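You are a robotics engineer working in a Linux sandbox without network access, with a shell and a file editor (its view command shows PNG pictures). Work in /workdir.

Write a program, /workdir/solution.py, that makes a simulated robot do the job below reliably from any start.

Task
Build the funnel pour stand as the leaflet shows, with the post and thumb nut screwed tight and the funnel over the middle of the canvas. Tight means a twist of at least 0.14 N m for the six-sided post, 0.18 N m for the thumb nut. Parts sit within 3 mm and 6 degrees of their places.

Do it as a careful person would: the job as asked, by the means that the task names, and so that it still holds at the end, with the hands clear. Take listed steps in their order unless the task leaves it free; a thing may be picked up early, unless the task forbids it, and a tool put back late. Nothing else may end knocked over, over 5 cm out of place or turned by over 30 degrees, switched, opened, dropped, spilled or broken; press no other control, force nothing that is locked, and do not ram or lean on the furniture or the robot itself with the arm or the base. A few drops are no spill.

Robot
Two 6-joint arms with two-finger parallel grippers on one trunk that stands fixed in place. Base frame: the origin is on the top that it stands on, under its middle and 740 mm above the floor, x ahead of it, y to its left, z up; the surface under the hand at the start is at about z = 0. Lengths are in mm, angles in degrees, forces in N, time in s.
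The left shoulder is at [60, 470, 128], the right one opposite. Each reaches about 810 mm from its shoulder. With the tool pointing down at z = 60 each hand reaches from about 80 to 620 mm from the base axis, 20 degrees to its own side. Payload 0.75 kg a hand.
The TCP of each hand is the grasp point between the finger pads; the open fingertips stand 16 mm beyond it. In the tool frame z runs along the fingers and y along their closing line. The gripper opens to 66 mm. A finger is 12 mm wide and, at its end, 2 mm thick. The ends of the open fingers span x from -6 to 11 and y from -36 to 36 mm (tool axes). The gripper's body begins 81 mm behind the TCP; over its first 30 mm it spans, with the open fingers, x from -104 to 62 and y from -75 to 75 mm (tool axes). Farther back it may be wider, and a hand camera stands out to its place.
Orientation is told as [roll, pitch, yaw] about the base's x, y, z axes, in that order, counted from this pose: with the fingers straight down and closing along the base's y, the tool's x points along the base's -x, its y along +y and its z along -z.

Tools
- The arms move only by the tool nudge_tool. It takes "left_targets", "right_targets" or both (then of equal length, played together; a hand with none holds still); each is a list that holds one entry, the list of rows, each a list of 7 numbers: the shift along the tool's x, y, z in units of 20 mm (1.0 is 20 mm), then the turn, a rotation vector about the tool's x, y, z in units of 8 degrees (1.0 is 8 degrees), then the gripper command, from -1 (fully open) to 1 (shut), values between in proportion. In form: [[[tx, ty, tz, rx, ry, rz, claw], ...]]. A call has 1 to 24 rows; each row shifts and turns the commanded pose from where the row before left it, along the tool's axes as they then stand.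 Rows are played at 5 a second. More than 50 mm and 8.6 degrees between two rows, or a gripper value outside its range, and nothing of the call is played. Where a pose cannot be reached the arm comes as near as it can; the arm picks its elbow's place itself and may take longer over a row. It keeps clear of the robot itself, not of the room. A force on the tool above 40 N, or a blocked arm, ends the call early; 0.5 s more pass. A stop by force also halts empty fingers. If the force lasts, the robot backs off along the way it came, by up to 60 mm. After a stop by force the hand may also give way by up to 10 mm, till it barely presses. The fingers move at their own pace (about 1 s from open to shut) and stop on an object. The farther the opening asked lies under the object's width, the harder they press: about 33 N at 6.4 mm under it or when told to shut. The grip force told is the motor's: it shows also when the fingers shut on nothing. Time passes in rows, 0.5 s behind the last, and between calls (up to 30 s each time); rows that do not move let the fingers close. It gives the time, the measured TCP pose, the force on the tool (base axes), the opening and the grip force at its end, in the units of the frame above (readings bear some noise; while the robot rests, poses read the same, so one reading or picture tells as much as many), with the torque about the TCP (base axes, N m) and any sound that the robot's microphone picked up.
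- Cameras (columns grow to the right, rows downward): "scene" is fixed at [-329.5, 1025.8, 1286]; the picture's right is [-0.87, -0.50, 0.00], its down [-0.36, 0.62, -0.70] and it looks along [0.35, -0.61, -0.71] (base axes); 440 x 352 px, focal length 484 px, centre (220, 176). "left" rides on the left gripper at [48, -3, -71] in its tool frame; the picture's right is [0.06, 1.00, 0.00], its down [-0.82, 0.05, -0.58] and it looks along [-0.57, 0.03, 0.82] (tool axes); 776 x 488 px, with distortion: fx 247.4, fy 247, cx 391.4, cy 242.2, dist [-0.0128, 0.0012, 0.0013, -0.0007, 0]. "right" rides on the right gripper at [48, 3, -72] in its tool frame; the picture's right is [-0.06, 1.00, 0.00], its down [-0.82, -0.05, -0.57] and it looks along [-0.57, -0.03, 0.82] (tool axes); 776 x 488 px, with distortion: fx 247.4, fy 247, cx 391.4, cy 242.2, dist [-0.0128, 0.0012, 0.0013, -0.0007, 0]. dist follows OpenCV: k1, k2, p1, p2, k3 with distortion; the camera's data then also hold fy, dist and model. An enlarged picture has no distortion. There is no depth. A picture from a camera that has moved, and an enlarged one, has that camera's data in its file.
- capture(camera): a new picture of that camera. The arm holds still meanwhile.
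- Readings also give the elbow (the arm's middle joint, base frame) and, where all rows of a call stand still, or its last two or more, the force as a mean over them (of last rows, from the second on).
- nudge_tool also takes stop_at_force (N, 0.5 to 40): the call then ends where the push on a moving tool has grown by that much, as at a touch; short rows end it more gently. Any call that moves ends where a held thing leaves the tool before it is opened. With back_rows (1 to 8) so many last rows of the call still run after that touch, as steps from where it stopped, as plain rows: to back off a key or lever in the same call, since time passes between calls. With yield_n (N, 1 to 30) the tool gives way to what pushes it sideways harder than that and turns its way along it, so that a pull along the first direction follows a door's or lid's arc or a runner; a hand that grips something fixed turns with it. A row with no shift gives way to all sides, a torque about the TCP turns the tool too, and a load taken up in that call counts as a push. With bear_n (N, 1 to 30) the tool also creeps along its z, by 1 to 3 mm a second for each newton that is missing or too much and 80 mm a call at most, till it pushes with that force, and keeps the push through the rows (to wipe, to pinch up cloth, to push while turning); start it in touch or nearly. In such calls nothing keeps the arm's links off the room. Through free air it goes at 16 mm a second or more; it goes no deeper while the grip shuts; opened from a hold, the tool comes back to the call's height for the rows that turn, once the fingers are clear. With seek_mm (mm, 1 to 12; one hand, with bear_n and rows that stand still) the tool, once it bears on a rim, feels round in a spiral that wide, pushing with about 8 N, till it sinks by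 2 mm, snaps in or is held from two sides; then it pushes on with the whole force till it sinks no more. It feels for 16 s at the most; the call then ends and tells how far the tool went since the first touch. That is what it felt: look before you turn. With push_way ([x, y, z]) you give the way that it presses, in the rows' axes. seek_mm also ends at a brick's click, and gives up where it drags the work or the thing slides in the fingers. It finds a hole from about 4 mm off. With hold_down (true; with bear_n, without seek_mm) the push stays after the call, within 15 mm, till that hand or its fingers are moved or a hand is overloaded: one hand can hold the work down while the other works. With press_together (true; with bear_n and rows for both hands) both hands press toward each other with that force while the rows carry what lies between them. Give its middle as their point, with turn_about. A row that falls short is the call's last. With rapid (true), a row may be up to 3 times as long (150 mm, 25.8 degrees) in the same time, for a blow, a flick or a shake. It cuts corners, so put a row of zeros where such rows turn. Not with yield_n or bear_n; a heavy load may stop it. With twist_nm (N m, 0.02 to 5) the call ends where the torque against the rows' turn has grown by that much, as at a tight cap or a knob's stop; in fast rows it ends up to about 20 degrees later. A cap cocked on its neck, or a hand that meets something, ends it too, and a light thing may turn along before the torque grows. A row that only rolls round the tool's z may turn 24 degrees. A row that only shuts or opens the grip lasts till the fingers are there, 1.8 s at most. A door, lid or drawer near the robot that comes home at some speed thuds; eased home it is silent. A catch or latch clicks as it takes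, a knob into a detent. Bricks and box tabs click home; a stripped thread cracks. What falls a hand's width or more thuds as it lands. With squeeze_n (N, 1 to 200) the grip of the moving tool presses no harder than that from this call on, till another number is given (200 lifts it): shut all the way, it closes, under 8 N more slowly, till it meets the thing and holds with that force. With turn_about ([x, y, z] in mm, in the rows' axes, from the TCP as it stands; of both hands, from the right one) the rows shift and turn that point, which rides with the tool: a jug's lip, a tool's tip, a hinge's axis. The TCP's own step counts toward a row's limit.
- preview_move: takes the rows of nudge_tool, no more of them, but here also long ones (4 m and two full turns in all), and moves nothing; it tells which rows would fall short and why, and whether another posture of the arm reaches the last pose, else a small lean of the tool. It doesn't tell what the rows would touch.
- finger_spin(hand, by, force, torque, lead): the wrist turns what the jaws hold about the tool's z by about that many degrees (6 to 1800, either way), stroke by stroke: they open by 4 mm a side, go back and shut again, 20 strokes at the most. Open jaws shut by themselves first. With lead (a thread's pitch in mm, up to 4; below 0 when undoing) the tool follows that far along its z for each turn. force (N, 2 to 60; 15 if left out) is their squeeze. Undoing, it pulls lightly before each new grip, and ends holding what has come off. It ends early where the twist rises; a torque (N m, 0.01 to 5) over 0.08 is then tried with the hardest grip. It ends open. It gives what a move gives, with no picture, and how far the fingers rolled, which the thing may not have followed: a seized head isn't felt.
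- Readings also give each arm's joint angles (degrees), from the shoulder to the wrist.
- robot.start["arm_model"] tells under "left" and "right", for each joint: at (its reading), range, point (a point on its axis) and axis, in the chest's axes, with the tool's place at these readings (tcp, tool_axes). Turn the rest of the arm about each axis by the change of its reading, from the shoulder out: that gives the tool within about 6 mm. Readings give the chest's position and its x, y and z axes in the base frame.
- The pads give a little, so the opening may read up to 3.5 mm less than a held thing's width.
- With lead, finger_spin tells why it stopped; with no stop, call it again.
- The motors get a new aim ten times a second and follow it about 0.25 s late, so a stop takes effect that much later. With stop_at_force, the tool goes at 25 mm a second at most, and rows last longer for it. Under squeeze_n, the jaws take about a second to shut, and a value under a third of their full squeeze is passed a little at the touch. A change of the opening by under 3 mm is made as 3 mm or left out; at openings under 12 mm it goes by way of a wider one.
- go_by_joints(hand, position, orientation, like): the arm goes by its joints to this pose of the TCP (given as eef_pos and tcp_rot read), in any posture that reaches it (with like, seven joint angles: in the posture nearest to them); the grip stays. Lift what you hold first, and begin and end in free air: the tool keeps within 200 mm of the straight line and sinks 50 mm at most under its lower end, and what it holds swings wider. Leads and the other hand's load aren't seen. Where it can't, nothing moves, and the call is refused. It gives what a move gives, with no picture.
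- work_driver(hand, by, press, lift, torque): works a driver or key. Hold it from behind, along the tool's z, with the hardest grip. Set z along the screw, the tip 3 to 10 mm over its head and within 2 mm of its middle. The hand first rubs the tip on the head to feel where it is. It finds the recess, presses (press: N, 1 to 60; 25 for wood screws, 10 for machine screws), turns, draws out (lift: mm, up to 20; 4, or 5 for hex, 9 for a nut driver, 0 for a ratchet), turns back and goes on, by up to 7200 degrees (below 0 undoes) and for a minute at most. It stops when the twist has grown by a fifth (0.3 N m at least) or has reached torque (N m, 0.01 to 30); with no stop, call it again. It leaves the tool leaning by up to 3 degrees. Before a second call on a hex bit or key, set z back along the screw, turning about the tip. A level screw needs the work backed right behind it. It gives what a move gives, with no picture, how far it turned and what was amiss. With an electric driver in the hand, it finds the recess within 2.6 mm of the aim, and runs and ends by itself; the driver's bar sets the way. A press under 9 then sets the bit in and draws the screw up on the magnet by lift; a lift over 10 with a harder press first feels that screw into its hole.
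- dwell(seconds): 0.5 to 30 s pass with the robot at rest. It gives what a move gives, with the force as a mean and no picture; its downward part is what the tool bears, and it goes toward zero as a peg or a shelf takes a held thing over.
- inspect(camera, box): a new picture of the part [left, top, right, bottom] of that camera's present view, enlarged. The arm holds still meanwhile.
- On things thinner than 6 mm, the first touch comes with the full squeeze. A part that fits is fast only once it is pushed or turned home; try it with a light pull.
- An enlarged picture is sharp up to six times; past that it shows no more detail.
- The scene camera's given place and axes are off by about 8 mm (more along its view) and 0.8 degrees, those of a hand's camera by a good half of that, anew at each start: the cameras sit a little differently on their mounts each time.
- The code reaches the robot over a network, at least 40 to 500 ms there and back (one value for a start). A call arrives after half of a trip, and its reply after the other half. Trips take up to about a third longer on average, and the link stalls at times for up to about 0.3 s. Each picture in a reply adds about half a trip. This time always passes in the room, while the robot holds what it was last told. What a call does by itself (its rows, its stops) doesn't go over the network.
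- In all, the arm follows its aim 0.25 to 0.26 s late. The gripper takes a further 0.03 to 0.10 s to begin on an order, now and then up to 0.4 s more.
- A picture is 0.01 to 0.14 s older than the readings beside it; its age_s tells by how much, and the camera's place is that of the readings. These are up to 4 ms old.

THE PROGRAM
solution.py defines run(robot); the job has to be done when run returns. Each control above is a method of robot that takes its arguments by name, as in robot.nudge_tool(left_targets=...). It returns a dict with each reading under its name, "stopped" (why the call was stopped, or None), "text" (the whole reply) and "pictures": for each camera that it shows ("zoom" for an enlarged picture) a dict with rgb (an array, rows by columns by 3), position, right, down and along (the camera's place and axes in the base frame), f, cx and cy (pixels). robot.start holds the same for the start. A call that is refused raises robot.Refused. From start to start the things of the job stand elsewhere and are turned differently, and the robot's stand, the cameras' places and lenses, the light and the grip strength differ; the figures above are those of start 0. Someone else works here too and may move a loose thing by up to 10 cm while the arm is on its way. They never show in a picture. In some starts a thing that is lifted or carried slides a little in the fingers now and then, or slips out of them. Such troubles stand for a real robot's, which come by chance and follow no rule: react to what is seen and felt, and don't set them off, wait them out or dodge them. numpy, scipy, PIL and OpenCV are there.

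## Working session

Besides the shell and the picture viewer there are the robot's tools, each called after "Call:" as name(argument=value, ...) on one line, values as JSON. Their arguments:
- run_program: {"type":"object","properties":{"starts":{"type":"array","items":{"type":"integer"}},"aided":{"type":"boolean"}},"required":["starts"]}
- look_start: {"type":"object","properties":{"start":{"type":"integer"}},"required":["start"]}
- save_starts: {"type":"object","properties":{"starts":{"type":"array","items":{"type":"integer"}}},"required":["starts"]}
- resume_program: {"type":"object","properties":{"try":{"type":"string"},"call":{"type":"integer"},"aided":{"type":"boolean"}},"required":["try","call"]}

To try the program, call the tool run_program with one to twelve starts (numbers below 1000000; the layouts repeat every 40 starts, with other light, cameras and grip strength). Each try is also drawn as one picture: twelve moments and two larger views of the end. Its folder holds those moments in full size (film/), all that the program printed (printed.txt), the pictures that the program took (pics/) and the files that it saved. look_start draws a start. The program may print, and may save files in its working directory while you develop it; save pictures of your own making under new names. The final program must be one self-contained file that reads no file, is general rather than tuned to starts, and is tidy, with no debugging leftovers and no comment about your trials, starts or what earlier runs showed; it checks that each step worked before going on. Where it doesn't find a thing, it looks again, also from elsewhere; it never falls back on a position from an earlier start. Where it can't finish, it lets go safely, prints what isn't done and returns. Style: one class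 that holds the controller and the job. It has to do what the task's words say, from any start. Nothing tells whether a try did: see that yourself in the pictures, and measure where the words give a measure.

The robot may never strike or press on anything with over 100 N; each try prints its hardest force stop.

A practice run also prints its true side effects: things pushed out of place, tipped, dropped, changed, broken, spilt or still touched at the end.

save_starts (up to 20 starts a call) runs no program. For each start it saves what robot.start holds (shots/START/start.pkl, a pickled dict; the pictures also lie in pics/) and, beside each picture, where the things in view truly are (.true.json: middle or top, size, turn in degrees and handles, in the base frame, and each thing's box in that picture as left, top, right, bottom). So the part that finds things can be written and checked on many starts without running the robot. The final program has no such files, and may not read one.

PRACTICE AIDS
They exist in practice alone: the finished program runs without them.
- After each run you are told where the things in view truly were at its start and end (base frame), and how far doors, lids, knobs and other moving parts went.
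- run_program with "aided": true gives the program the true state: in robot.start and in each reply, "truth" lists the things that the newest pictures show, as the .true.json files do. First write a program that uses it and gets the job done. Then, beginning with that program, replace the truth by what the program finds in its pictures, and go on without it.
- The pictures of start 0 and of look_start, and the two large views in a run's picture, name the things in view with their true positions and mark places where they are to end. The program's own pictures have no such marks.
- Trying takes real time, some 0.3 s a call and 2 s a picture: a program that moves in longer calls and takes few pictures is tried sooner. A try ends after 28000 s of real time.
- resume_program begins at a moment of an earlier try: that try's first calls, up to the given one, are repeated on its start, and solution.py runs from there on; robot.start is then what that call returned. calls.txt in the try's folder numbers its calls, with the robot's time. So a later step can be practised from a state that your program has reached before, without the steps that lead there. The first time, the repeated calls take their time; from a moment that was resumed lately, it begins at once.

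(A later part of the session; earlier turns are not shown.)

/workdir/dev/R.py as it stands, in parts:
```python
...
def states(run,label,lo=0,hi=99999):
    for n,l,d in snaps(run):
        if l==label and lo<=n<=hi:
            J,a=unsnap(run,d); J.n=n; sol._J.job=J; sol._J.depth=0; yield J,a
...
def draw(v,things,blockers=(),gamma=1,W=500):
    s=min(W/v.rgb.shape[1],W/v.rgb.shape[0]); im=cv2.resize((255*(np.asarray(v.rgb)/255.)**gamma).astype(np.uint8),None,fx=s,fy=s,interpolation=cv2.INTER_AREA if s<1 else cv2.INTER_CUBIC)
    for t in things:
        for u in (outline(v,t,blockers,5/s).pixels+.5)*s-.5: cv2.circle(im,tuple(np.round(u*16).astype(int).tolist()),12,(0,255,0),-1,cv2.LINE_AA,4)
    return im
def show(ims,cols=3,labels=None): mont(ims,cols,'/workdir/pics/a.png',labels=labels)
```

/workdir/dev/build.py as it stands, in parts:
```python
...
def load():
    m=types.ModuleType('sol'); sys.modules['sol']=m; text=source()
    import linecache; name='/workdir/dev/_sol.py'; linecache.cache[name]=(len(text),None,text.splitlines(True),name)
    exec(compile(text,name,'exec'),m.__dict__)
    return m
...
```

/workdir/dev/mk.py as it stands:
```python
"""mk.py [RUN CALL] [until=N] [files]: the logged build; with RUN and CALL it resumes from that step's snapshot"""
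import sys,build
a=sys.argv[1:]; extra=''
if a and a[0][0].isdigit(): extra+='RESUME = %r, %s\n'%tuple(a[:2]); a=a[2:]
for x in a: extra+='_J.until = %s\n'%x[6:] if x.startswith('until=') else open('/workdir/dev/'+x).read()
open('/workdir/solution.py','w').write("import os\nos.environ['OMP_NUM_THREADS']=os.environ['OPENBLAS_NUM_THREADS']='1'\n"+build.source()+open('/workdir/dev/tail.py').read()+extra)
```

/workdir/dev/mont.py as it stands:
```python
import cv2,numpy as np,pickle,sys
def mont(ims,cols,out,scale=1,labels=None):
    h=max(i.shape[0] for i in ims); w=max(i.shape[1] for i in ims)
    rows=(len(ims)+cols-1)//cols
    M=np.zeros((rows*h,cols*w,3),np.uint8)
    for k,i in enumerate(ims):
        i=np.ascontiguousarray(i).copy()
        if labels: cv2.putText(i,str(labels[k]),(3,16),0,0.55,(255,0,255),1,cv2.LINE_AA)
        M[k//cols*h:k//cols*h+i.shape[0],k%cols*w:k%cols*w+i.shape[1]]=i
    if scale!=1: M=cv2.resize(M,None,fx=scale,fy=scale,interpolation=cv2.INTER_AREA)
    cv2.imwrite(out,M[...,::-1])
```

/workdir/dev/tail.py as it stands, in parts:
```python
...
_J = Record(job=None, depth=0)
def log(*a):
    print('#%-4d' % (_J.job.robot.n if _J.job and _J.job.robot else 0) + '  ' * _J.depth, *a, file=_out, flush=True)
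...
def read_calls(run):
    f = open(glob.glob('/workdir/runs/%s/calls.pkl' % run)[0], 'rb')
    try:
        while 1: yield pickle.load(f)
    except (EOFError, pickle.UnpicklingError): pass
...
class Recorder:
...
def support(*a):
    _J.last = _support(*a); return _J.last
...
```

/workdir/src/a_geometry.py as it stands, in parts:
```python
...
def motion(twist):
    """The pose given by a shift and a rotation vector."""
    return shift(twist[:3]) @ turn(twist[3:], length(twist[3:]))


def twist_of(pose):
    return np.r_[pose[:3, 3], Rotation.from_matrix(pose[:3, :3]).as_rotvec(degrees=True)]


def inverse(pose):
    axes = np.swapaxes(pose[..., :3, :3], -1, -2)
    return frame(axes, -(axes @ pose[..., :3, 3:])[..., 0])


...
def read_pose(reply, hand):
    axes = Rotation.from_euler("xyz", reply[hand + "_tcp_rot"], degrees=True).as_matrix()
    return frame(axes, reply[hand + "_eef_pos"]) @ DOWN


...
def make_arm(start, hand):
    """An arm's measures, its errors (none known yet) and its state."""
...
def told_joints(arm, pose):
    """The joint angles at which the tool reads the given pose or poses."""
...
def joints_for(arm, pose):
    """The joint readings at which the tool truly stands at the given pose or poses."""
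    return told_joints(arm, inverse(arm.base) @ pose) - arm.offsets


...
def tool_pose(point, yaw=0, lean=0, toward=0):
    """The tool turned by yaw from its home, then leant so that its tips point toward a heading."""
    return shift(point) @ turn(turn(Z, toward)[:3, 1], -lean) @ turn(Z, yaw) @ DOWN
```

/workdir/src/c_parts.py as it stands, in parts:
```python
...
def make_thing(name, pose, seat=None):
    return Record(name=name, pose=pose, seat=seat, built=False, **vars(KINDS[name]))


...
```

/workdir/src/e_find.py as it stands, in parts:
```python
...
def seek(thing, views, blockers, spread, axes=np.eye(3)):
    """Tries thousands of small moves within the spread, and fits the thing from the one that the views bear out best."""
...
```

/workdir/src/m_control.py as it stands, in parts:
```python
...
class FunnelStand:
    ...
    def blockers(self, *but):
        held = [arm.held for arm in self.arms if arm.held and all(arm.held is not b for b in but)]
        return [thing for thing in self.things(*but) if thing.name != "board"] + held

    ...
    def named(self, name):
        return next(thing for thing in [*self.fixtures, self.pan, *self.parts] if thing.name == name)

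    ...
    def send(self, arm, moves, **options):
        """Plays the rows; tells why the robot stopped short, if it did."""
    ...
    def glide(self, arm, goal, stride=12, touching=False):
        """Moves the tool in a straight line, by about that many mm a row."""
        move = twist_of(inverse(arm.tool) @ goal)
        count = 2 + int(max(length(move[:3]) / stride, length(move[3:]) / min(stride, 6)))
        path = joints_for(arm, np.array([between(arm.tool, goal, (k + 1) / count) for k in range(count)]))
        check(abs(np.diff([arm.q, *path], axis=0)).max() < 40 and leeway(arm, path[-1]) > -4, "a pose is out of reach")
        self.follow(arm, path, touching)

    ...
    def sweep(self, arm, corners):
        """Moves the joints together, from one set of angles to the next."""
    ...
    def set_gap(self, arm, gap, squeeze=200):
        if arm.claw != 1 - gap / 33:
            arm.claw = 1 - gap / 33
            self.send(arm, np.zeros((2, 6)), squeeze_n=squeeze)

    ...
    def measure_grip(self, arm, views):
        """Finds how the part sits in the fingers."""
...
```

Call:
run_program(starts=[3,2])

```text
start 3: the program ran to its end; ended at 190 s after 120 calls; force stops 0; side effects: none; picture: runs/029_start3/film.png
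truly, at the start (base frame, mm): drip pan middle [335.0, 10.0, 11.0], turned -94.0 degrees; canvas riser middle [269.0, 182.0, 21.0], turned -5.0 degrees; canvas riser middle [412.0, 331.0, 21.0], turned 8.0 degrees; canvas riser middle [372.0, 223.0, 21.0], turned 61.0 degrees; canvas riser middle [402.0, 168.0, 21.0], turned 78.0 degrees; small canvas middle [302.0, 276.0, 49.0], turned -92.0 degrees; spacer sleeve middle [352.0, -173.0, 31.0], turned 50.0 degrees; ring arm middle [305.0, -343.0, 16.0], turned -83.0 degrees; pouring funnel middle [446.0, -153.0, 23.0], turned -58.0 degrees; funnel divider middle [348.0, -258.0, 28.0], turned -75.0 degrees; six-sided post middle [405.0, -335.0, 82.0], turned 90.0 degrees; thumb nut middle [154.0, -287.0, 8.0], turned 111.0 degrees; riser board middle [342.0, 275.0, 21.0], turned -92.0 degrees; funnel board middle [315.0, -255.0, 31.0], turned -90.0 degrees; funnel stand leaflet middle [592.0, 25.0, 133.0], turned -91.0 degrees; red painting t-shirt middle [256.0, -529.0, 35.0], its own corners (two of the hem, then the upper outer ends) [[197.0, -553.0, 1.0], [247.0, -506.0, 1.0], [362.0, -539.0, 1.0], [281.0, -568.0, 1.0]], the middle of its top edge [272.0, -550.0, 77.0], 17% lying open
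truly, at the end (base frame, mm): drip pan middle [335.0, 10.0, 11.0], turned -94.0 degrees; canvas riser middle [269.0, 182.0, 21.0], turned -5.0 degrees; canvas riser middle [412.0, 331.0, 21.0], turned 8.0 degrees; canvas riser middle [372.0, 223.0, 21.0], turned 61.0 degrees; canvas riser middle [402.0, 168.0, 21.0], turned 78.0 degrees; small canvas middle [302.0, 276.0, 49.0], turned -92.0 degrees; spacer sleeve middle [352.0, -173.0, 31.0], turned 50.0 degrees; ring arm middle [305.0, -343.0, 16.0], turned -83.0 degrees; pouring funnel middle [446.0, -153.0, 23.0], turned -58.0 degrees; funnel divider middle [348.0, -258.0, 28.0], turned -75.0 degrees; six-sided post middle [405.0, -335.0, 82.0], turned 90.0 degrees; riser board middle [342.0, 275.0, 21.0], turned -92.0 degrees; funnel board middle [315.0, -255.0, 31.0], turned -90.0 degrees; yellow towel middle [285.0, 536.0, 22.0], its own corners [[229.0, 581.0, 1.0], [191.0, 496.0, 28.0], [217.0, 469.0, 1.0], [424.0, 474.0, 3.0]], 28% lying open; funnel stand leaflet middle [592.0, 25.0, 133.0], turned -91.0 degrees

start 2: the program ran to its end; ended at 193 s after 120 calls; force stops 0; side effects: none; picture: runs/029_start2/film.png
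truly, at the start (base frame, mm): drip pan middle [305.0, 10.0, 11.0], turned -90.0 degrees; canvas riser middle [233.0, 168.0, 21.0], turned -152.0 degrees; canvas riser middle [331.0, 141.0, 12.0], turned 0.0 degrees; canvas riser middle [392.0, 276.0, 21.0], turned 80.0 degrees; canvas riser middle [342.0, 226.0, 21.0], turned 100.0 degrees; small canvas middle [275.0, 275.0, 49.0], turned -90.0 degrees; spacer sleeve middle [435.0, -288.0, 31.0], turned -30.0 degrees; ring arm middle [285.0, -300.0, 16.0], turned -90.0 degrees; pouring funnel middle [431.0, -154.0, 43.0], turned -74.0 degrees; funnel divider middle [330.0, -164.0, 28.0], turned -59.0 degrees; six-sided post middle [405.0, -335.0, 82.0], turned 90.0 degrees; thumb nut middle [211.0, -240.0, 14.0], turned 13.0 degrees; funnel board middle [315.0, -255.0, 31.0], turned -90.0 degrees; riser board middle [315.0, 275.0, 21.0], turned -90.0 degrees; funnel stand leaflet middle [588.0, 4.0, 133.0], turned -88.0 degrees; red painting t-shirt middle [256.0, -529.0, 35.0], its own corners (two of the hem, then the upper outer ends) [[197.0, -553.0, 1.0], [247.0, -506.0, 1.0], [362.0, -539.0, 1.0], [281.0, -568.0, 1.0]], the middle of its top edge [272.0, -550.0, 77.0], 17% lying open
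truly, at the end (base frame, mm): drip pan middle [305.0, 10.0, 11.0], turned -90.0 degrees; canvas riser middle [233.0, 168.0, 21.0], turned -152.0 degrees; canvas riser middle [331.0, 141.0, 12.0], turned 0.0 degrees; canvas riser middle [392.0, 276.0, 21.0], turned 80.0 degrees; canvas riser middle [342.0, 226.0, 21.0], turned 100.0 degrees; small canvas middle [275.0, 275.0, 49.0], turned -90.0 degrees; spacer sleeve middle [435.0, -288.0, 31.0], turned -30.0 degrees; ring arm middle [285.0, -300.0, 16.0], turned -90.0 degrees; pouring funnel middle [431.0, -154.0, 43.0], turned -74.0 degrees; funnel divider middle [330.0, -164.0, 28.0], turned -59.0 degrees; six-sided post middle [405.0, -335.0, 82.0], turned 90.0 degrees; thumb nut middle [211.0, -240.0, 14.0], turned 13.0 degrees; riser board middle [315.0, 275.0, 21.0], turned -90.0 degrees; funnel board middle [315.0, -255.0, 31.0], turned -90.0 degrees; yellow towel middle [285.0, 536.0, 22.0], its own corners [[229.0, 581.0, 1.0], [191.0, 496.0, 28.0], [217.0, 469.0, 1.0], [424.0, 474.0, 3.0]], 28% lying open; funnel stand leaflet middle [588.0, 4.0, 133.0], turned -88.0 degrees
```

```bash
cd /workdir/dev; cat > w3.py <<'EOF'
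from R import *
import pickle
np.set_printoptions(precision=2,linewidth=220,suppress=True,floatmode='fixed',sign=' ')
for s in (3,2):
    out=pickle.load(open(f'/workdir/runs/029_start{s}/x.pkl','rb'))
    for tag in dict.fromkeys(o[0] for o in out):
        L=[o for o in out if o[0]==tag][1:]; T0=L[-1][1]
        P=np.array([np.r_[o[1][:3,3],twist_of(o[1]@inverse(T0))[3:]] for o in L]); Q=np.array([o[2] for o in L])
        print(s,tag,'mean',P.mean(0)[:3],'sd',P.std(0),'dsd',np.diff(P,axis=0).std(0)[:3]/2**.5,'q',Q.std(0))
    print(np.array([o[1][:3,3] for o in out[:32]]).T-out[0][1][:3,3:])
EOF
python3 w3.py
```

```text
3 z1 mean [249.32 -20.37 211.49] sd [ 0.22  0.36  0.04  0.06  0.04  0.00] dsd [ 0.05  0.03  0.04] q [ 0.01  0.06  0.10  0.01  0.06  0.01]
3 z8 mean [249.90 -19.25 210.89] sd [ 0.10  0.17  0.24  0.05  0.04  0.00] dsd [ 0.03  0.07  0.03] q [ 0.02  0.07  0.08  0.04  0.06  0.01]
3 up mean [250.27 -19.40 251.10] sd [ 0.23  0.52  0.72  0.11  0.01  0.03] dsd [ 0.20  0.53  0.54] q [ 0.01  0.32  0.67  0.04  0.43  0.03]
3 d1 mean [251.43 -16.41 213.90] sd [ 0.30  0.60  0.44  0.11  0.03  0.05] dsd [ 0.24  0.66  0.37] q [ 0.02  0.25  0.43  0.06  0.26  0.06]
3 d2 mean [251.31 -16.54 210.29] sd [ 0.32  0.62  0.44  0.14  0.02  0.05] dsd [ 0.28  0.74  0.54] q [ 0.02  0.30  0.46  0.06  0.29  0.06]
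3 d3 mean [251.32 -16.62 206.87] sd [ 0.21  0.35  0.51  0.15  0.04  0.05] dsd [ 0.25  0.42  0.51] q [ 0.02  0.19  0.31  0.06  0.24  0.05]
3 d4 mean [251.38 -16.44 202.89] sd [ 0.17  0.29  0.73  0.14  0.03  0.05] dsd [ 0.12  0.23  0.85] q [ 0.01  0.15  0.28  0.04  0.22  0.05]
3 Up mean [250.38 -19.39 248.20] sd [ 0.23  0.44  1.72  0.02  0.04  0.00] dsd [ 0.20  0.45  0.81] q [ 0.02  0.29  0.81  0.05  0.53  0.01]
3 D1 mean [251.27 -16.78 199.31] sd [ 0.18  0.35  1.92  0.03  0.02  0.00] dsd [ 0.11  0.32  0.57] q [ 0.01  0.14  0.56  0.00  0.43  0.01]
3 UP mean [250.23 -20.04 242.46] sd [ 0.17  0.31  1.01  0.00  0.00  0.00] dsd [ 0.14  0.34  0.80] q [ 0.01  0.14  0.40  0.00  0.28  0.01]
3 S1 mean [251.31 -16.80 193.20] sd [ 0.20  0.50  1.33  0.04  0.02  0.00] dsd [ 0.21  0.54  0.45] q [ 0.01  0.13  0.41  0.01  0.27  0.01]
[[ 0.00  0.10  0.10  0.20  0.10  0.20  0.20  0.30  0.30  0.40  0.40  0.40  0.60  0.60  0.60  0.60  0.70  0.70  0.70  0.70  0.80  0.80  0.90  0.90  1.00  1.00  1.00  1.00  1.10  1.10  1.10  1.10]
 [ 0.00  0.20  0.30  0.40  0.40  0.50  0.60  0.60  0.70  0.80  0.90  0.90  1.00  1.10  1.10  1.20  1.20  1.30  1.30  1.30  1.50  1.50  1.80  1.90  2.00  2.00  2.10  2.10  2.10  2.00  2.00  2.00]
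 [ 0.00  0.10  0.10  0.20  0.00  0.00  0.10  0.10  0.10  0.10  0.10  0.10  0.10  0.10  0.10  0.10  0.10  0.10  0.10  0.00  0.00 -0.10 -0.20 -0.30 -0.40 -0.40 -0.50 -0.60 -0.70 -0.70 -0.80 -0.90]]
2 z1 mean [248.54 -20.68 212.93] sd [ 0.07  0.14  0.09  0.04  0.02  0.04] dsd [ 0.02  0.04  0.03] q [ 0.00  0.05  0.08  0.01  0.06  0.04]
2 z8 mean [248.60 -20.22 212.18] sd [ 0.00  0.09  0.29  0.04  0.02  0.00] dsd [ 0.00  0.03  0.02] q [ 0.00  0.06  0.04  0.01  0.04  0.00]
2 up mean [248.93 -19.42 252.52] sd [ 0.28  0.34  0.36  0.02  0.04  0.00] dsd [ 0.23  0.33  0.38] q [ 0.03  0.14  0.25  0.05  0.12  0.02]
2 d1 mean [250.00 -16.96 213.89] sd [ 0.16  0.23  0.58  0.03  0.02  0.00] dsd [ 0.17  0.26  0.69] q [ 0.01  0.08  0.21  0.00  0.15  0.01]
2 d2 mean [249.93 -17.13 209.98] sd [ 0.15  0.40  0.51  0.03  0.02  0.00] dsd [ 0.14  0.37  0.58] q [ 0.01  0.14  0.28  0.00  0.15  0.01]
2 d3 mean [249.99 -16.82 206.51] sd [ 0.14  0.51  0.50  0.08  0.04  0.00] dsd [ 0.16  0.56  0.54] q [ 0.02  0.14  0.22  0.01  0.08  0.02]
2 d4 mean [249.98 -17.04 202.17] sd [ 0.17  0.38  0.50  0.04  0.02  0.00] dsd [ 0.19  0.39  0.44] q [ 0.01  0.12  0.19  0.01  0.11  0.01]
2 Up mean [248.93 -19.69 249.28] sd [ 0.15  0.39  1.53  0.06  0.02  0.00] dsd [ 0.13  0.39  0.68] q [ 0.01  0.20  0.61  0.04  0.43  0.01]
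2 D1 mean [250.07 -16.76 198.52] sd [ 0.21  0.40  1.62  0.03  0.02  0.00] dsd [ 0.22  0.41  0.35] q [ 0.01  0.12  0.41  0.00  0.34  0.01]
2 UP mean [248.90 -19.63 243.91] sd [ 0.12  0.41  0.98  0.11  0.02  0.00] dsd [ 0.09  0.46  0.35] q [ 0.01  0.21  0.39  0.02  0.26  0.01]
2 S1 mean [249.94 -16.93 193.14] sd [ 0.14  0.34  1.31  0.00  0.00  0.00] dsd [ 0.11  0.37  0.50] q [ 0.01  0.12  0.42  0.00  0.31  0.01]
[[ 0.00  0.00  0.00  0.10  0.10  0.10  0.10  0.10  0.10  0.10  0.10  0.20  0.20  0.20  0.20  0.20  0.20  0.20  0.20  0.20  0.20  0.20  0.20  0.20  0.20  0.20  0.20  0.20  0.20  0.20  0.20  0.20]
 [ 0.00  0.10  0.20  0.20  0.30  0.30  0.40  0.40  0.50  0.50  0.40  0.40  0.40  0.50  0.50  0.50  0.50  0.60  0.60  0.60  0.70  0.70  0.80  0.80  0.80  0.90  0.90  0.90  0.90  1.00  1.00  1.00]
 [ 0.00  0.10  0.10  0.10  0.10  0.10  0.10  0.10  0.10  0.10  0.10  0.10 -0.00 -0.00 -0.00 -0.00 -0.10 -0.10 -0.10 -0.20 -0.20 -0.30 -0.40 -0.40 -0.50 -0.60 -0.70 -0.80 -0.90 -1.00 -1.10 -1.20]]
```

```bash
cd /workdir/dev; cat > x1.py <<'EOF'

def run(robot):
    rec = Recorder(robot); J = _J.job = FunnelStand(rec); arm = J.right
    J.sweep(J.left, [joints_for(J.left, tool_pose((200, 350, 260)))])
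    J.sweep(arm, [joints_for(arm, tool_pose((170, -50, 215), 60))])
    J.set_gap(arm, 0)
    out = []
    def go(tag, v, n, tail=0, **k):
        J.send(arm, n * [np.r_[np.array(v) / n, 0, 0, 0]] + tail * [np.zeros(6)], **k); out.append((tag, arm.tool.copy(), arm.q.copy(), J.reading['t'], J.reading['right_contact_force']))
        if k: log(tag, J.reading['text'][:400])
    go('x', (0, 0, 20), 4)
    for i in range(12): go('s.3', (0, 0, .3), 1)
    for i in range(12): go('s1', (0, 0, 1), 1)
    for i in range(12): go('s2t', (0, 0, 2), 1, 3)
    for i in range(6):
        J.glide(arm, tool_pose((170, -50, 235), 60)); J.glide(arm, tool_pose((170, -50, 215), 60)); go('a', (0, 0, 4), 2); go('bear', (0, 0, 0), 1, bear_n=3)
    J.glide(arm, tool_pose((165, -60, 60), 60)); go('first', (0, 0, 0), 1, bear_n=3); z = arm.tool[2, 3]
    for i in range(10):
        J.glide(arm, tool_pose((165, -60, z + 25), 60)); J.glide(arm, tool_pose((165, -60, z + 9), 60)); go('b', (0, 0, 4), 2); go('touch', (0, 0, 0), 1, bear_n=(1, 3)[i % 2])
    J.glide(arm, tool_pose((165, -60, z + 25), 60))
    pickle.dump(out, open('x.pkl', 'wb'))
EOF
python3 mk.py x1.py
```

```text
(no output)
```

Call:
run_program(starts=[3])

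```text
start 3: the program ran to its end; ended at 115 s after 107 calls; force stops 0; side effects: none; picture: runs/030_start3/film.png
truly, at the start (base frame, mm): drip pan middle [335.0, 10.0, 11.0], turned -94.0 degrees; canvas riser middle [269.0, 182.0, 21.0], turned -5.0 degrees; canvas riser middle [412.0, 331.0, 21.0], turned 8.0 degrees; canvas riser middle [372.0, 223.0, 21.0], turned 61.0 degrees; canvas riser middle [402.0, 168.0, 21.0], turned 78.0 degrees; small canvas middle [302.0, 276.0, 49.0], turned -92.0 degrees; spacer sleeve middle [352.0, -173.0, 31.0], turned 50.0 degrees; ring arm middle [305.0, -343.0, 16.0], turned -83.0 degrees; pouring funnel middle [446.0, -153.0, 23.0], turned -58.0 degrees; funnel divider middle [348.0, -258.0, 28.0], turned -75.0 degrees; six-sided post middle [405.0, -335.0, 82.0], turned 90.0 degrees; thumb nut middle [154.0, -287.0, 8.0], turned 111.0 degrees; riser board middle [342.0, 275.0, 21.0], turned -92.0 degrees; funnel board middle [315.0, -255.0, 31.0], turned -90.0 degrees; funnel stand leaflet middle [592.0, 25.0, 133.0], turned -91.0 degrees; red painting t-shirt middle [256.0, -529.0, 35.0], its own corners (two of the hem, then the upper outer ends) [[197.0, -553.0, 1.0], [247.0, -506.0, 1.0], [362.0, -539.0, 1.0], [281.0, -568.0, 1.0]], the middle of its top edge [272.0, -550.0, 77.0], 17% lying open
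truly, at the end (base frame, mm): drip pan middle [335.0, 10.0, 11.0], turned -94.0 degrees; canvas riser middle [269.0, 182.0, 21.0], turned -5.0 degrees; canvas riser middle [412.0, 331.0, 21.0], turned 8.0 degrees; canvas riser middle [372.0, 223.0, 21.0], turned 61.0 degrees; canvas riser middle [402.0, 168.0, 21.0], turned 78.0 degrees; small canvas middle [302.0, 276.0, 49.0], turned -92.0 degrees; spacer sleeve middle [352.0, -173.0, 31.0], turned 50.0 degrees; ring arm middle [305.0, -343.0, 16.0], turned -83.0 degrees; pouring funnel middle [446.0, -153.0, 23.0], turned -58.0 degrees; funnel divider middle [348.0, -258.0, 28.0], turned -75.0 degrees; six-sided post middle [405.0, -335.0, 82.0], turned 90.0 degrees; funnel board middle [315.0, -255.0, 31.0], turned -90.0 degrees; riser board middle [342.0, 275.0, 21.0], turned -92.0 degrees; yellow towel middle [285.0, 536.0, 22.0], its own corners [[229.0, 581.0, 1.0], [191.0, 496.0, 28.0], [217.0, 469.0, 1.0], [424.0, 474.0, 3.0]], 28% lying open; funnel stand leaflet middle [592.0, 25.0, 133.0], turned -91.0 degrees
```

```bash
cd /workdir/dev; cat > w3.py <<'EOF'
from R import *
import pickle
np.set_printoptions(precision=1,linewidth=220,suppress=True,floatmode='fixed',sign=' ')
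out=pickle.load(open(f'/workdir/runs/030_start3/x.pkl','rb'))
for tag in ('s.3','s1','s2t'): print(tag); print(np.array([o[1][:3,3] for o in out if o[0]==tag]).T)
for a,b in zip(out,out[1:]):
    if b[0] in('bear','touch'): print(b[0],a[1][:3,3],b[1][:3,3]-a[1][:3,3],twist_of(b[1]@inverse(a[1]))[3:],'%.1f s'%(b[3]-a[3]),a[4],b[4])
EOF
python3 w3.py; grep -A3 -m2 "bear\|touch" ../runs/030_start3/out.txt | cut -c1-250
```

```text
s.3
[[170.9 170.9 170.9 170.9 170.9 170.9 170.9 170.9 170.9 171.0 171.0 171.1]
 [-47.6 -47.7 -47.5 -47.6 -47.7 -47.6 -47.6 -47.4 -47.1 -47.3 -47.4 -47.0]
 [194.2 193.9 193.7 193.7 193.5 193.4 193.2 192.9 192.5 192.2 192.0 191.6]]
s1
[[171.1 171.1 170.9 170.9 171.0 170.8 170.8 170.7 170.7 170.5 170.6 170.6]
 [-47.3 -47.0 -47.0 -47.4 -46.9 -47.2 -47.4 -47.6 -48.0 -48.2 -47.7 -47.9]
 [190.6 189.2 188.5 187.1 186.7 185.4 184.3 183.2 181.8 180.4 179.9 179.9]]
s2t
[[170.7 170.7 170.7 170.7 170.4 170.7 170.8 170.8 170.9 170.9 170.8 170.8]
 [-47.6 -47.3 -47.1 -46.8 -47.7 -46.9 -47.4 -47.3 -47.0 -46.8 -46.7 -46.7]
 [176.9 175.9 174.4 172.2 169.1 168.0 165.4 165.0 162.9 161.2 159.4 156.7]]
bear [170.9 -47.3 214.6] [-0.3 -0.6 -2.0] [-0.1 -0.0  0.1] 0.7 s [1.1, 1.6, 6.3] [1.4, 3.1, 5.8]
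bear [170.1 -48.7 215.2] [-0.1  0.0 -1.1] [-0.0  0.0  0.0] 0.7 s [4.4, 16.0, 6.2] [4.2, 15.9, 5.3]
bear [171.6 -49.4 216.0] [-0.3 -0.2 -1.9] [ 0.0 -0.0 -0.0] 0.8 s [3.2, 13.6, 5.4] [3.9, 13.5, 6.4]
bear [169.2 -48.2 214.4] [ 0.2 -0.0 -1.4] [-0.0  0.0 -0.0] 0.7 s [3.3, 15.8, 5.7] [4.4, 16.9, 5.1]
bear [171.0 -48.3 216.7] [-0.3 -0.1 -1.6] [ 0.0 -0.0  0.0] 0.8 s [3.1, 10.9, 5.8] [3.9, 11.4, 6.3]
bear [170.8 -48.2 213.3] [ 0.2  0.3 -0.8] [ 0.1 -0.1  0.0] 0.8 s [5.0, 16.1, 6.0] [3.6, 14.7, 5.5]
touch [165.9 -58.4  65.0] [ 0.1 -0.0 -0.8] [ 0.1 -0.0 -0.0] 0.8 s [0.0, 1.8, 5.3] [-0.1, 2.1, 4.7]
touch [166.6 -58.0  65.3] [-0.4 -0.0 -1.1] [-0.0  0.0  0.0] 0.8 s [0.8, 1.9, 4.7] [0.6, 2.0, 5.2]
touch [164.9 -58.1  66.7] [-0.0 -0.1 -0.2] [-0.0  0.0  0.0] 0.7 s [0.6, 1.8, 4.5] [1.1, 1.1, 5.0]
touch [165.5 -57.2  66.0] [-0.1 -0.3 -1.2] [ 0.1 -0.0 -0.0] 0.8 s [1.4, 2.0, 5.5] [0.2, 2.1, 4.6]
touch [164.8 -58.2  66.7] [ 0.1  0.1 -0.8] [-0.0 -0.1 -0.0] 0.8 s [1.4, 2.2, 5.2] [0.7, 2.3, 5.0]
touch [165.0 -58.5  64.6] [-0.1  0.1 -1.8] [ 0.1 -0.0  0.0] 0.7 s [0.4, 2.7, 4.9] [0.6, 1.9, 5.5]
touch [166.2 -58.2  65.4] [ 0.0  0.4 -1.1] [ 0.1 -0.0 -0.0] 0.8 s [0.8, 2.3, 5.1] [1.4, 1.7, 5.4]
touch [165.1 -57.6  66.2] [ 0.0 -0.3 -1.0] [ 0.0 -0.0  0.0] 0.7 s [0.7, 2.6, 5.2] [0.6, 3.0, 5.0]
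touch [166.3 -57.9  65.7] [-0.4 -1.1 -0.9] [-0.1  0.1  0.0] 0.8 s [1.9, 2.9, 5.4] [-0.8, -0.1, 2.6]
touch [165.3 -57.4  65.6] [ 0.1 -0.0 -1.0] [-0.0  0.0  0.0] 0.7 s [-0.4, 2.9, 5.8] [0.0, 1.9, 4.3]
#44   bear t: 48.1
left_eef_pos: [199.3, 352.1, 259.2]
left_tcp_rot: [0.3, 0.3, -0.2]
left_contact_force: [0.7, -0.4, 0.0]
--
#48   bear t: 52.1
left_eef_pos: [199.2, 352.1, 259.2]
left_tcp_rot: [0.3, 0.3, -0.2]
left_contact_force: [0.4, -0.8, -0.2]
```

```bash
cd /workdir/dev; cat > w4.py <<'EOF'
from R import *
np.set_printoptions(precision=2,linewidth=220,suppress=True,floatmode='fixed',sign=' ')
def table(run,hand,rnd=True):
    calls=list(read_calls(run)); st=calls[0][3]; st['pictures']={k:{**v,'rgb':np.zeros((488,776,3))} for k,v in st['pictures'].items()}
    arm=make_arm(st,hand); out=[]; cmd=None; last=None
    for n,name,kw,r in calls:
        if hand+'_eef_pos' not in r: continue
        P=read_pose(r,hand); q=told_joints(arm,P)
        if cmd is None: cmd=P.copy(); last=q
        rows=np.array(kw.get(hand+'_targets',[[]])[0]).reshape(-1,7); before=told_joints(arm,cmd)
        for row in rows:
            cmd=cmd@motion(np.r_[row[:3]*20,row[3:6]*8])
            if rnd: cmd[:3,3]=cmd[:3,3].round(1)
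        stop=bool(r.get('stopped')) and len(rows)>0
        if stop: cmd=P.copy()
        c=told_joints(arm,cmd); out.append(Record(n=n,rows=rows,q=q,c=c,dc=c-before,dq=q-last,stop=stop,t=r['t'],P=P,cmd=cmd.copy())); last=q
    return arm,out
if __name__=='__main__':
    arm,T=table(sys.argv[1],sys.argv[4])
    for t in T:
        if int(sys.argv[2])<=t.n<=int(sys.argv[3]): print(t.n,len(t.rows),'dc',t.dc[:5],'dq',t.dq[:5],'lag',(t.c-t.q)[:5],t.P[:3,3].round(1))
EOF
python3 w4.py 030_start3 66 100 right
```

```text
66 1 dc [ 0.00  0.00  0.00  0.00  0.00] dq [ 0.00  0.22  0.04  0.00 -0.26] lag [-0.44 -0.89  0.44  0.65  0.93] [164.00 -58.50  58.00]
67 4 dc [-0.46 -3.39 -2.62 -0.09  4.44] dq [-0.19 -2.15 -1.58 -0.06  4.26] lag [-0.71 -2.14 -0.59  0.62  1.11] [164.60 -62.50  81.40]
68 3 dc [ 0.10  2.42  1.85  0.06 -3.42] dq [-0.12  1.11  0.91  0.13 -3.10] lag [-0.50 -0.83  0.34  0.55  0.79] [166.20 -58.10  68.80]
69 2 dc [ 0.00  0.31  0.36  0.00 -0.67] dq [ 0.03  0.24  0.43  0.00 -0.67] lag [-0.53 -0.76  0.27  0.56  0.78] [165.90 -58.40  65.00]
70 1 dc [ 0.00  0.00  0.00  0.00  0.00] dq [-0.00  0.01  0.15 -0.03 -0.26] lag [-0.53 -0.77  0.12  0.59  1.04] [166.00 -58.40  64.20]
71 3 dc [ 0.12 -2.64 -2.44 -0.18  4.13] dq [-0.02 -1.45 -1.22  0.02  3.49] lag [-0.39 -1.96 -1.10  0.38  1.68] [165.10 -62.20  80.70]
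72 3 dc [ 0.16  2.44  1.68 -0.09 -2.93] dq [ 0.04  1.21  0.49 -0.18 -2.28] lag [-0.26 -0.74  0.09  0.47  1.03] [166.40 -58.30  69.40]
73 2 dc [ 0.00  0.31  0.36  0.00 -0.67] dq [-0.02  0.38  0.27 -0.00 -0.65] lag [-0.25 -0.81  0.19  0.47  1.01] [166.60 -58.00  65.30]
74 1 dc [ 0.00  0.00  0.00  0.00  0.00] dq [ 0.05  0.07  0.12 -0.00 -0.19] lag [-0.30 -0.88  0.07  0.47  1.20] [166.20 -58.00  64.20]
75 3 dc [ 0.01 -2.84 -2.12  0.24  3.78] dq [ 0.03 -1.37 -1.06 -0.08  3.28] lag [-0.33 -2.36 -0.99  0.78  1.70] [165.20 -62.00  79.40]
76 3 dc [ 0.06  2.15  1.81  0.17 -3.04] dq [ 0.07  0.76  0.89  0.15 -2.63] lag [-0.33 -0.97 -0.07  0.80  1.28] [165.10 -58.40  69.50]
77 2 dc [ 0.00  0.30  0.37  0.00 -0.67] dq [ 0.04  0.26  0.18 -0.00 -0.44] lag [-0.37 -0.93  0.11  0.80  1.06] [164.90 -58.10  66.70]
78 1 dc [ 0.00  0.00  0.00  0.00  0.00] dq [-0.00 -0.00  0.04  0.00 -0.04] lag [-0.36 -0.93  0.07  0.80  1.10] [164.90 -58.20  66.50]
79 3 dc [-0.27 -2.50 -2.17  0.00  3.60] dq [-0.05 -1.40 -0.67  0.10  2.77] lag [-0.58 -2.03 -1.42  0.71  1.93] [163.80 -62.60  80.00]
80 3 dc [-0.01  2.49  1.41 -0.24 -2.72] dq [-0.05  1.20  0.18 -0.02 -2.20] lag [-0.55 -0.75 -0.19  0.49  1.42] [165.60 -57.30  70.30]
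81 2 dc [ 0.00  0.30  0.37  0.00 -0.67] dq [ 0.00  0.41  0.27  0.03 -0.58] lag [-0.55 -0.85 -0.09  0.47  1.33] [165.50 -57.20  66.00]
82 1 dc [ 0.00  0.00  0.00  0.00  0.00] dq [ 0.02 -0.01  0.28 -0.03 -0.36] lag [-0.57 -0.84 -0.36  0.50  1.68] [165.40 -57.50  64.80]
83 3 dc [-0.05 -2.66 -2.26 -0.07  3.98] dq [-0.11 -1.36 -1.05  0.02  3.24] lag [-0.51 -2.14 -1.57  0.40  2.42] [165.10 -61.60  79.90]
84 3 dc [ 0.33  2.24  1.79 -0.08 -2.84] dq [ 0.18  1.14  0.18 -0.18 -1.90] lag [-0.36 -1.04  0.03  0.50  1.48] [165.50 -57.00  70.60]
85 2 dc [ 0.00  0.30  0.37  0.00 -0.67] dq [ 0.04  0.13  0.61  0.03 -0.65] lag [-0.39 -0.87 -0.21  0.47  1.46] [164.80 -58.20  66.70]
86 1 dc [ 0.00  0.00  0.00  0.00  0.00] dq [ 0.04  0.10  0.01 -0.11 -0.08] lag [-0.43 -0.97 -0.22  0.58  1.54] [164.90 -58.10  65.90]
87 3 dc [-0.43 -2.67 -2.00  0.35  3.37] dq [-0.19 -1.43 -0.94  0.49  2.87] lag [-0.67 -2.21 -1.27  0.44  2.04] [163.90 -61.30  81.00]
88 3 dc [ 0.17  2.33  1.89 -0.52 -3.08] dq [ 0.03  1.15  0.75 -0.17 -2.48] lag [-0.53 -1.03 -0.13  0.09  1.43] [165.10 -58.10  68.90]
89 2 dc [ 0.00  0.30  0.37  0.00 -0.67] dq [-0.01  0.33  0.39  0.03 -0.63] lag [-0.52 -1.05 -0.15  0.06  1.39] [165.00 -58.50  64.60]
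90 1 dc [ 0.00  0.00  0.00  0.00  0.00] dq [ 0.03  0.10  0.22 -0.03 -0.42] lag [-0.55 -1.15 -0.38  0.09  1.81] [164.90 -58.40  62.80]
91 3 dc [-0.02 -2.79 -2.46 -0.15  4.02] dq [-0.06 -1.79 -1.13 -0.44  3.34] lag [-0.51 -2.15 -1.71  0.38  2.48] [165.80 -62.30  81.40]
92 3 dc [ 0.14  2.50  1.69  0.47 -2.89] dq [ 0.06  1.27  0.50  0.03 -2.41] lag [-0.42 -0.92 -0.52  0.82  2.00] [166.40 -57.90  69.60]
93 2 dc [ 0.00  0.30  0.37  0.00 -0.67] dq [ 0.00  0.33  0.37  0.03 -0.60] lag [-0.43 -0.95 -0.52  0.79  1.93] [166.20 -58.20  65.40]
94 1 dc [ 0.00  0.00  0.00  0.00  0.00] dq [ 0.03  0.10  0.08 -0.03 -0.27] lag [-0.45 -1.05 -0.60  0.82  2.20] [166.20 -57.80  64.30]
95 3 dc [-0.14 -2.66 -2.33  0.24  3.98] dq [-0.05 -1.40 -1.24  0.51  3.55] lag [-0.54 -2.31 -1.68  0.56  2.62] [164.00 -61.40  80.60]
96 3 dc [ 0.07  2.19  1.99 -0.44 -3.16] dq [ 0.02  1.24  0.27 -0.14 -1.99] lag [-0.49 -1.36  0.04  0.26  1.45] [165.40 -57.30  70.10]
97 2 dc [ 0.00  0.30  0.38  0.00 -0.67] dq [ 0.03  0.24  0.44  0.00 -0.68] lag [-0.52 -1.31 -0.02  0.26  1.46] [165.10 -57.60  66.20]
98 1 dc [ 0.00  0.00  0.00  0.00  0.00] dq [-0.01  0.03  0.16  0.00 -0.19] lag [-0.51 -1.34 -0.19  0.26  1.65] [165.10 -57.90  65.20]
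99 3 dc [-0.07 -2.85 -1.87 -0.10  3.27] dq [-0.03 -1.76 -0.29 -0.18  2.20] lag [-0.55 -2.43 -1.77  0.34  2.73] [164.80 -62.30  79.60]
100 3 dc [ 0.06  2.43  1.43  0.20 -2.51] dq [ 0.04  1.27  0.06 -0.15 -1.82] lag [-0.53 -1.27 -0.40  0.69  2.03] [166.20 -57.70  69.90]
```

```bash
cd /workdir/dev; cat > w5.py <<'EOF'
from R import *
ims=[]
for run,n in (('028_start3',847),('028_start3',988),('028_start3',1053),('028_start3',547),('028_start2',500),('028_start3',801)):
    for J,(a,k) in states(run,'measure_grip',n):
        arm,views=a
        if run=='028_start2' and arm.held.name!='ring arm': continue
        print(run,J.n,arm.held.name); J.measure_grip(arm,views); base=J.named(arm.held.seat[0])
        seen=make_thing(base.name,base.pose); seek(seen,views,J.blockers(base),(1,1,.3,.2,.2,1)); print(support(seen,views,J.blockers(base)),(seen.pose-base.pose)[:3,3])
        ims.append(draw(views[-1],[arm.held,seen],J.blockers(),.8,520)); break
show(ims)
EOF
python3 w5.py
```

```text
028_start3 847 divider
(np.float64(0.6216602931469929), np.float64(0.6574256573832472)) [-0.6  0.5  0.6]
028_start3 988 divider
(np.float64(0.27053392773542173), np.float64(0.19048135226830504)) [-0.  -1.8 -0.3]
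028_start3 1053 divider
(np.float64(0.3338300390984275), np.float64(0.07764388078962052)) [ 0.9 -0.3 -0.1]
028_start3 547 ring arm
(np.float64(0.46381351207345295), np.float64(0.011750758395475501)) [-0.6 -0.3  0.2]
028_start2 727 ring arm
(np.float64(0.41275909980059905), np.float64(0.027549417813618974)) [ 0.6  0.6 -0. ]
028_start3 801 funnel
(np.float64(0.8737563812741591), np.float64(0.5466462964481777)) [ 0.6 -0.5  0.3]
```

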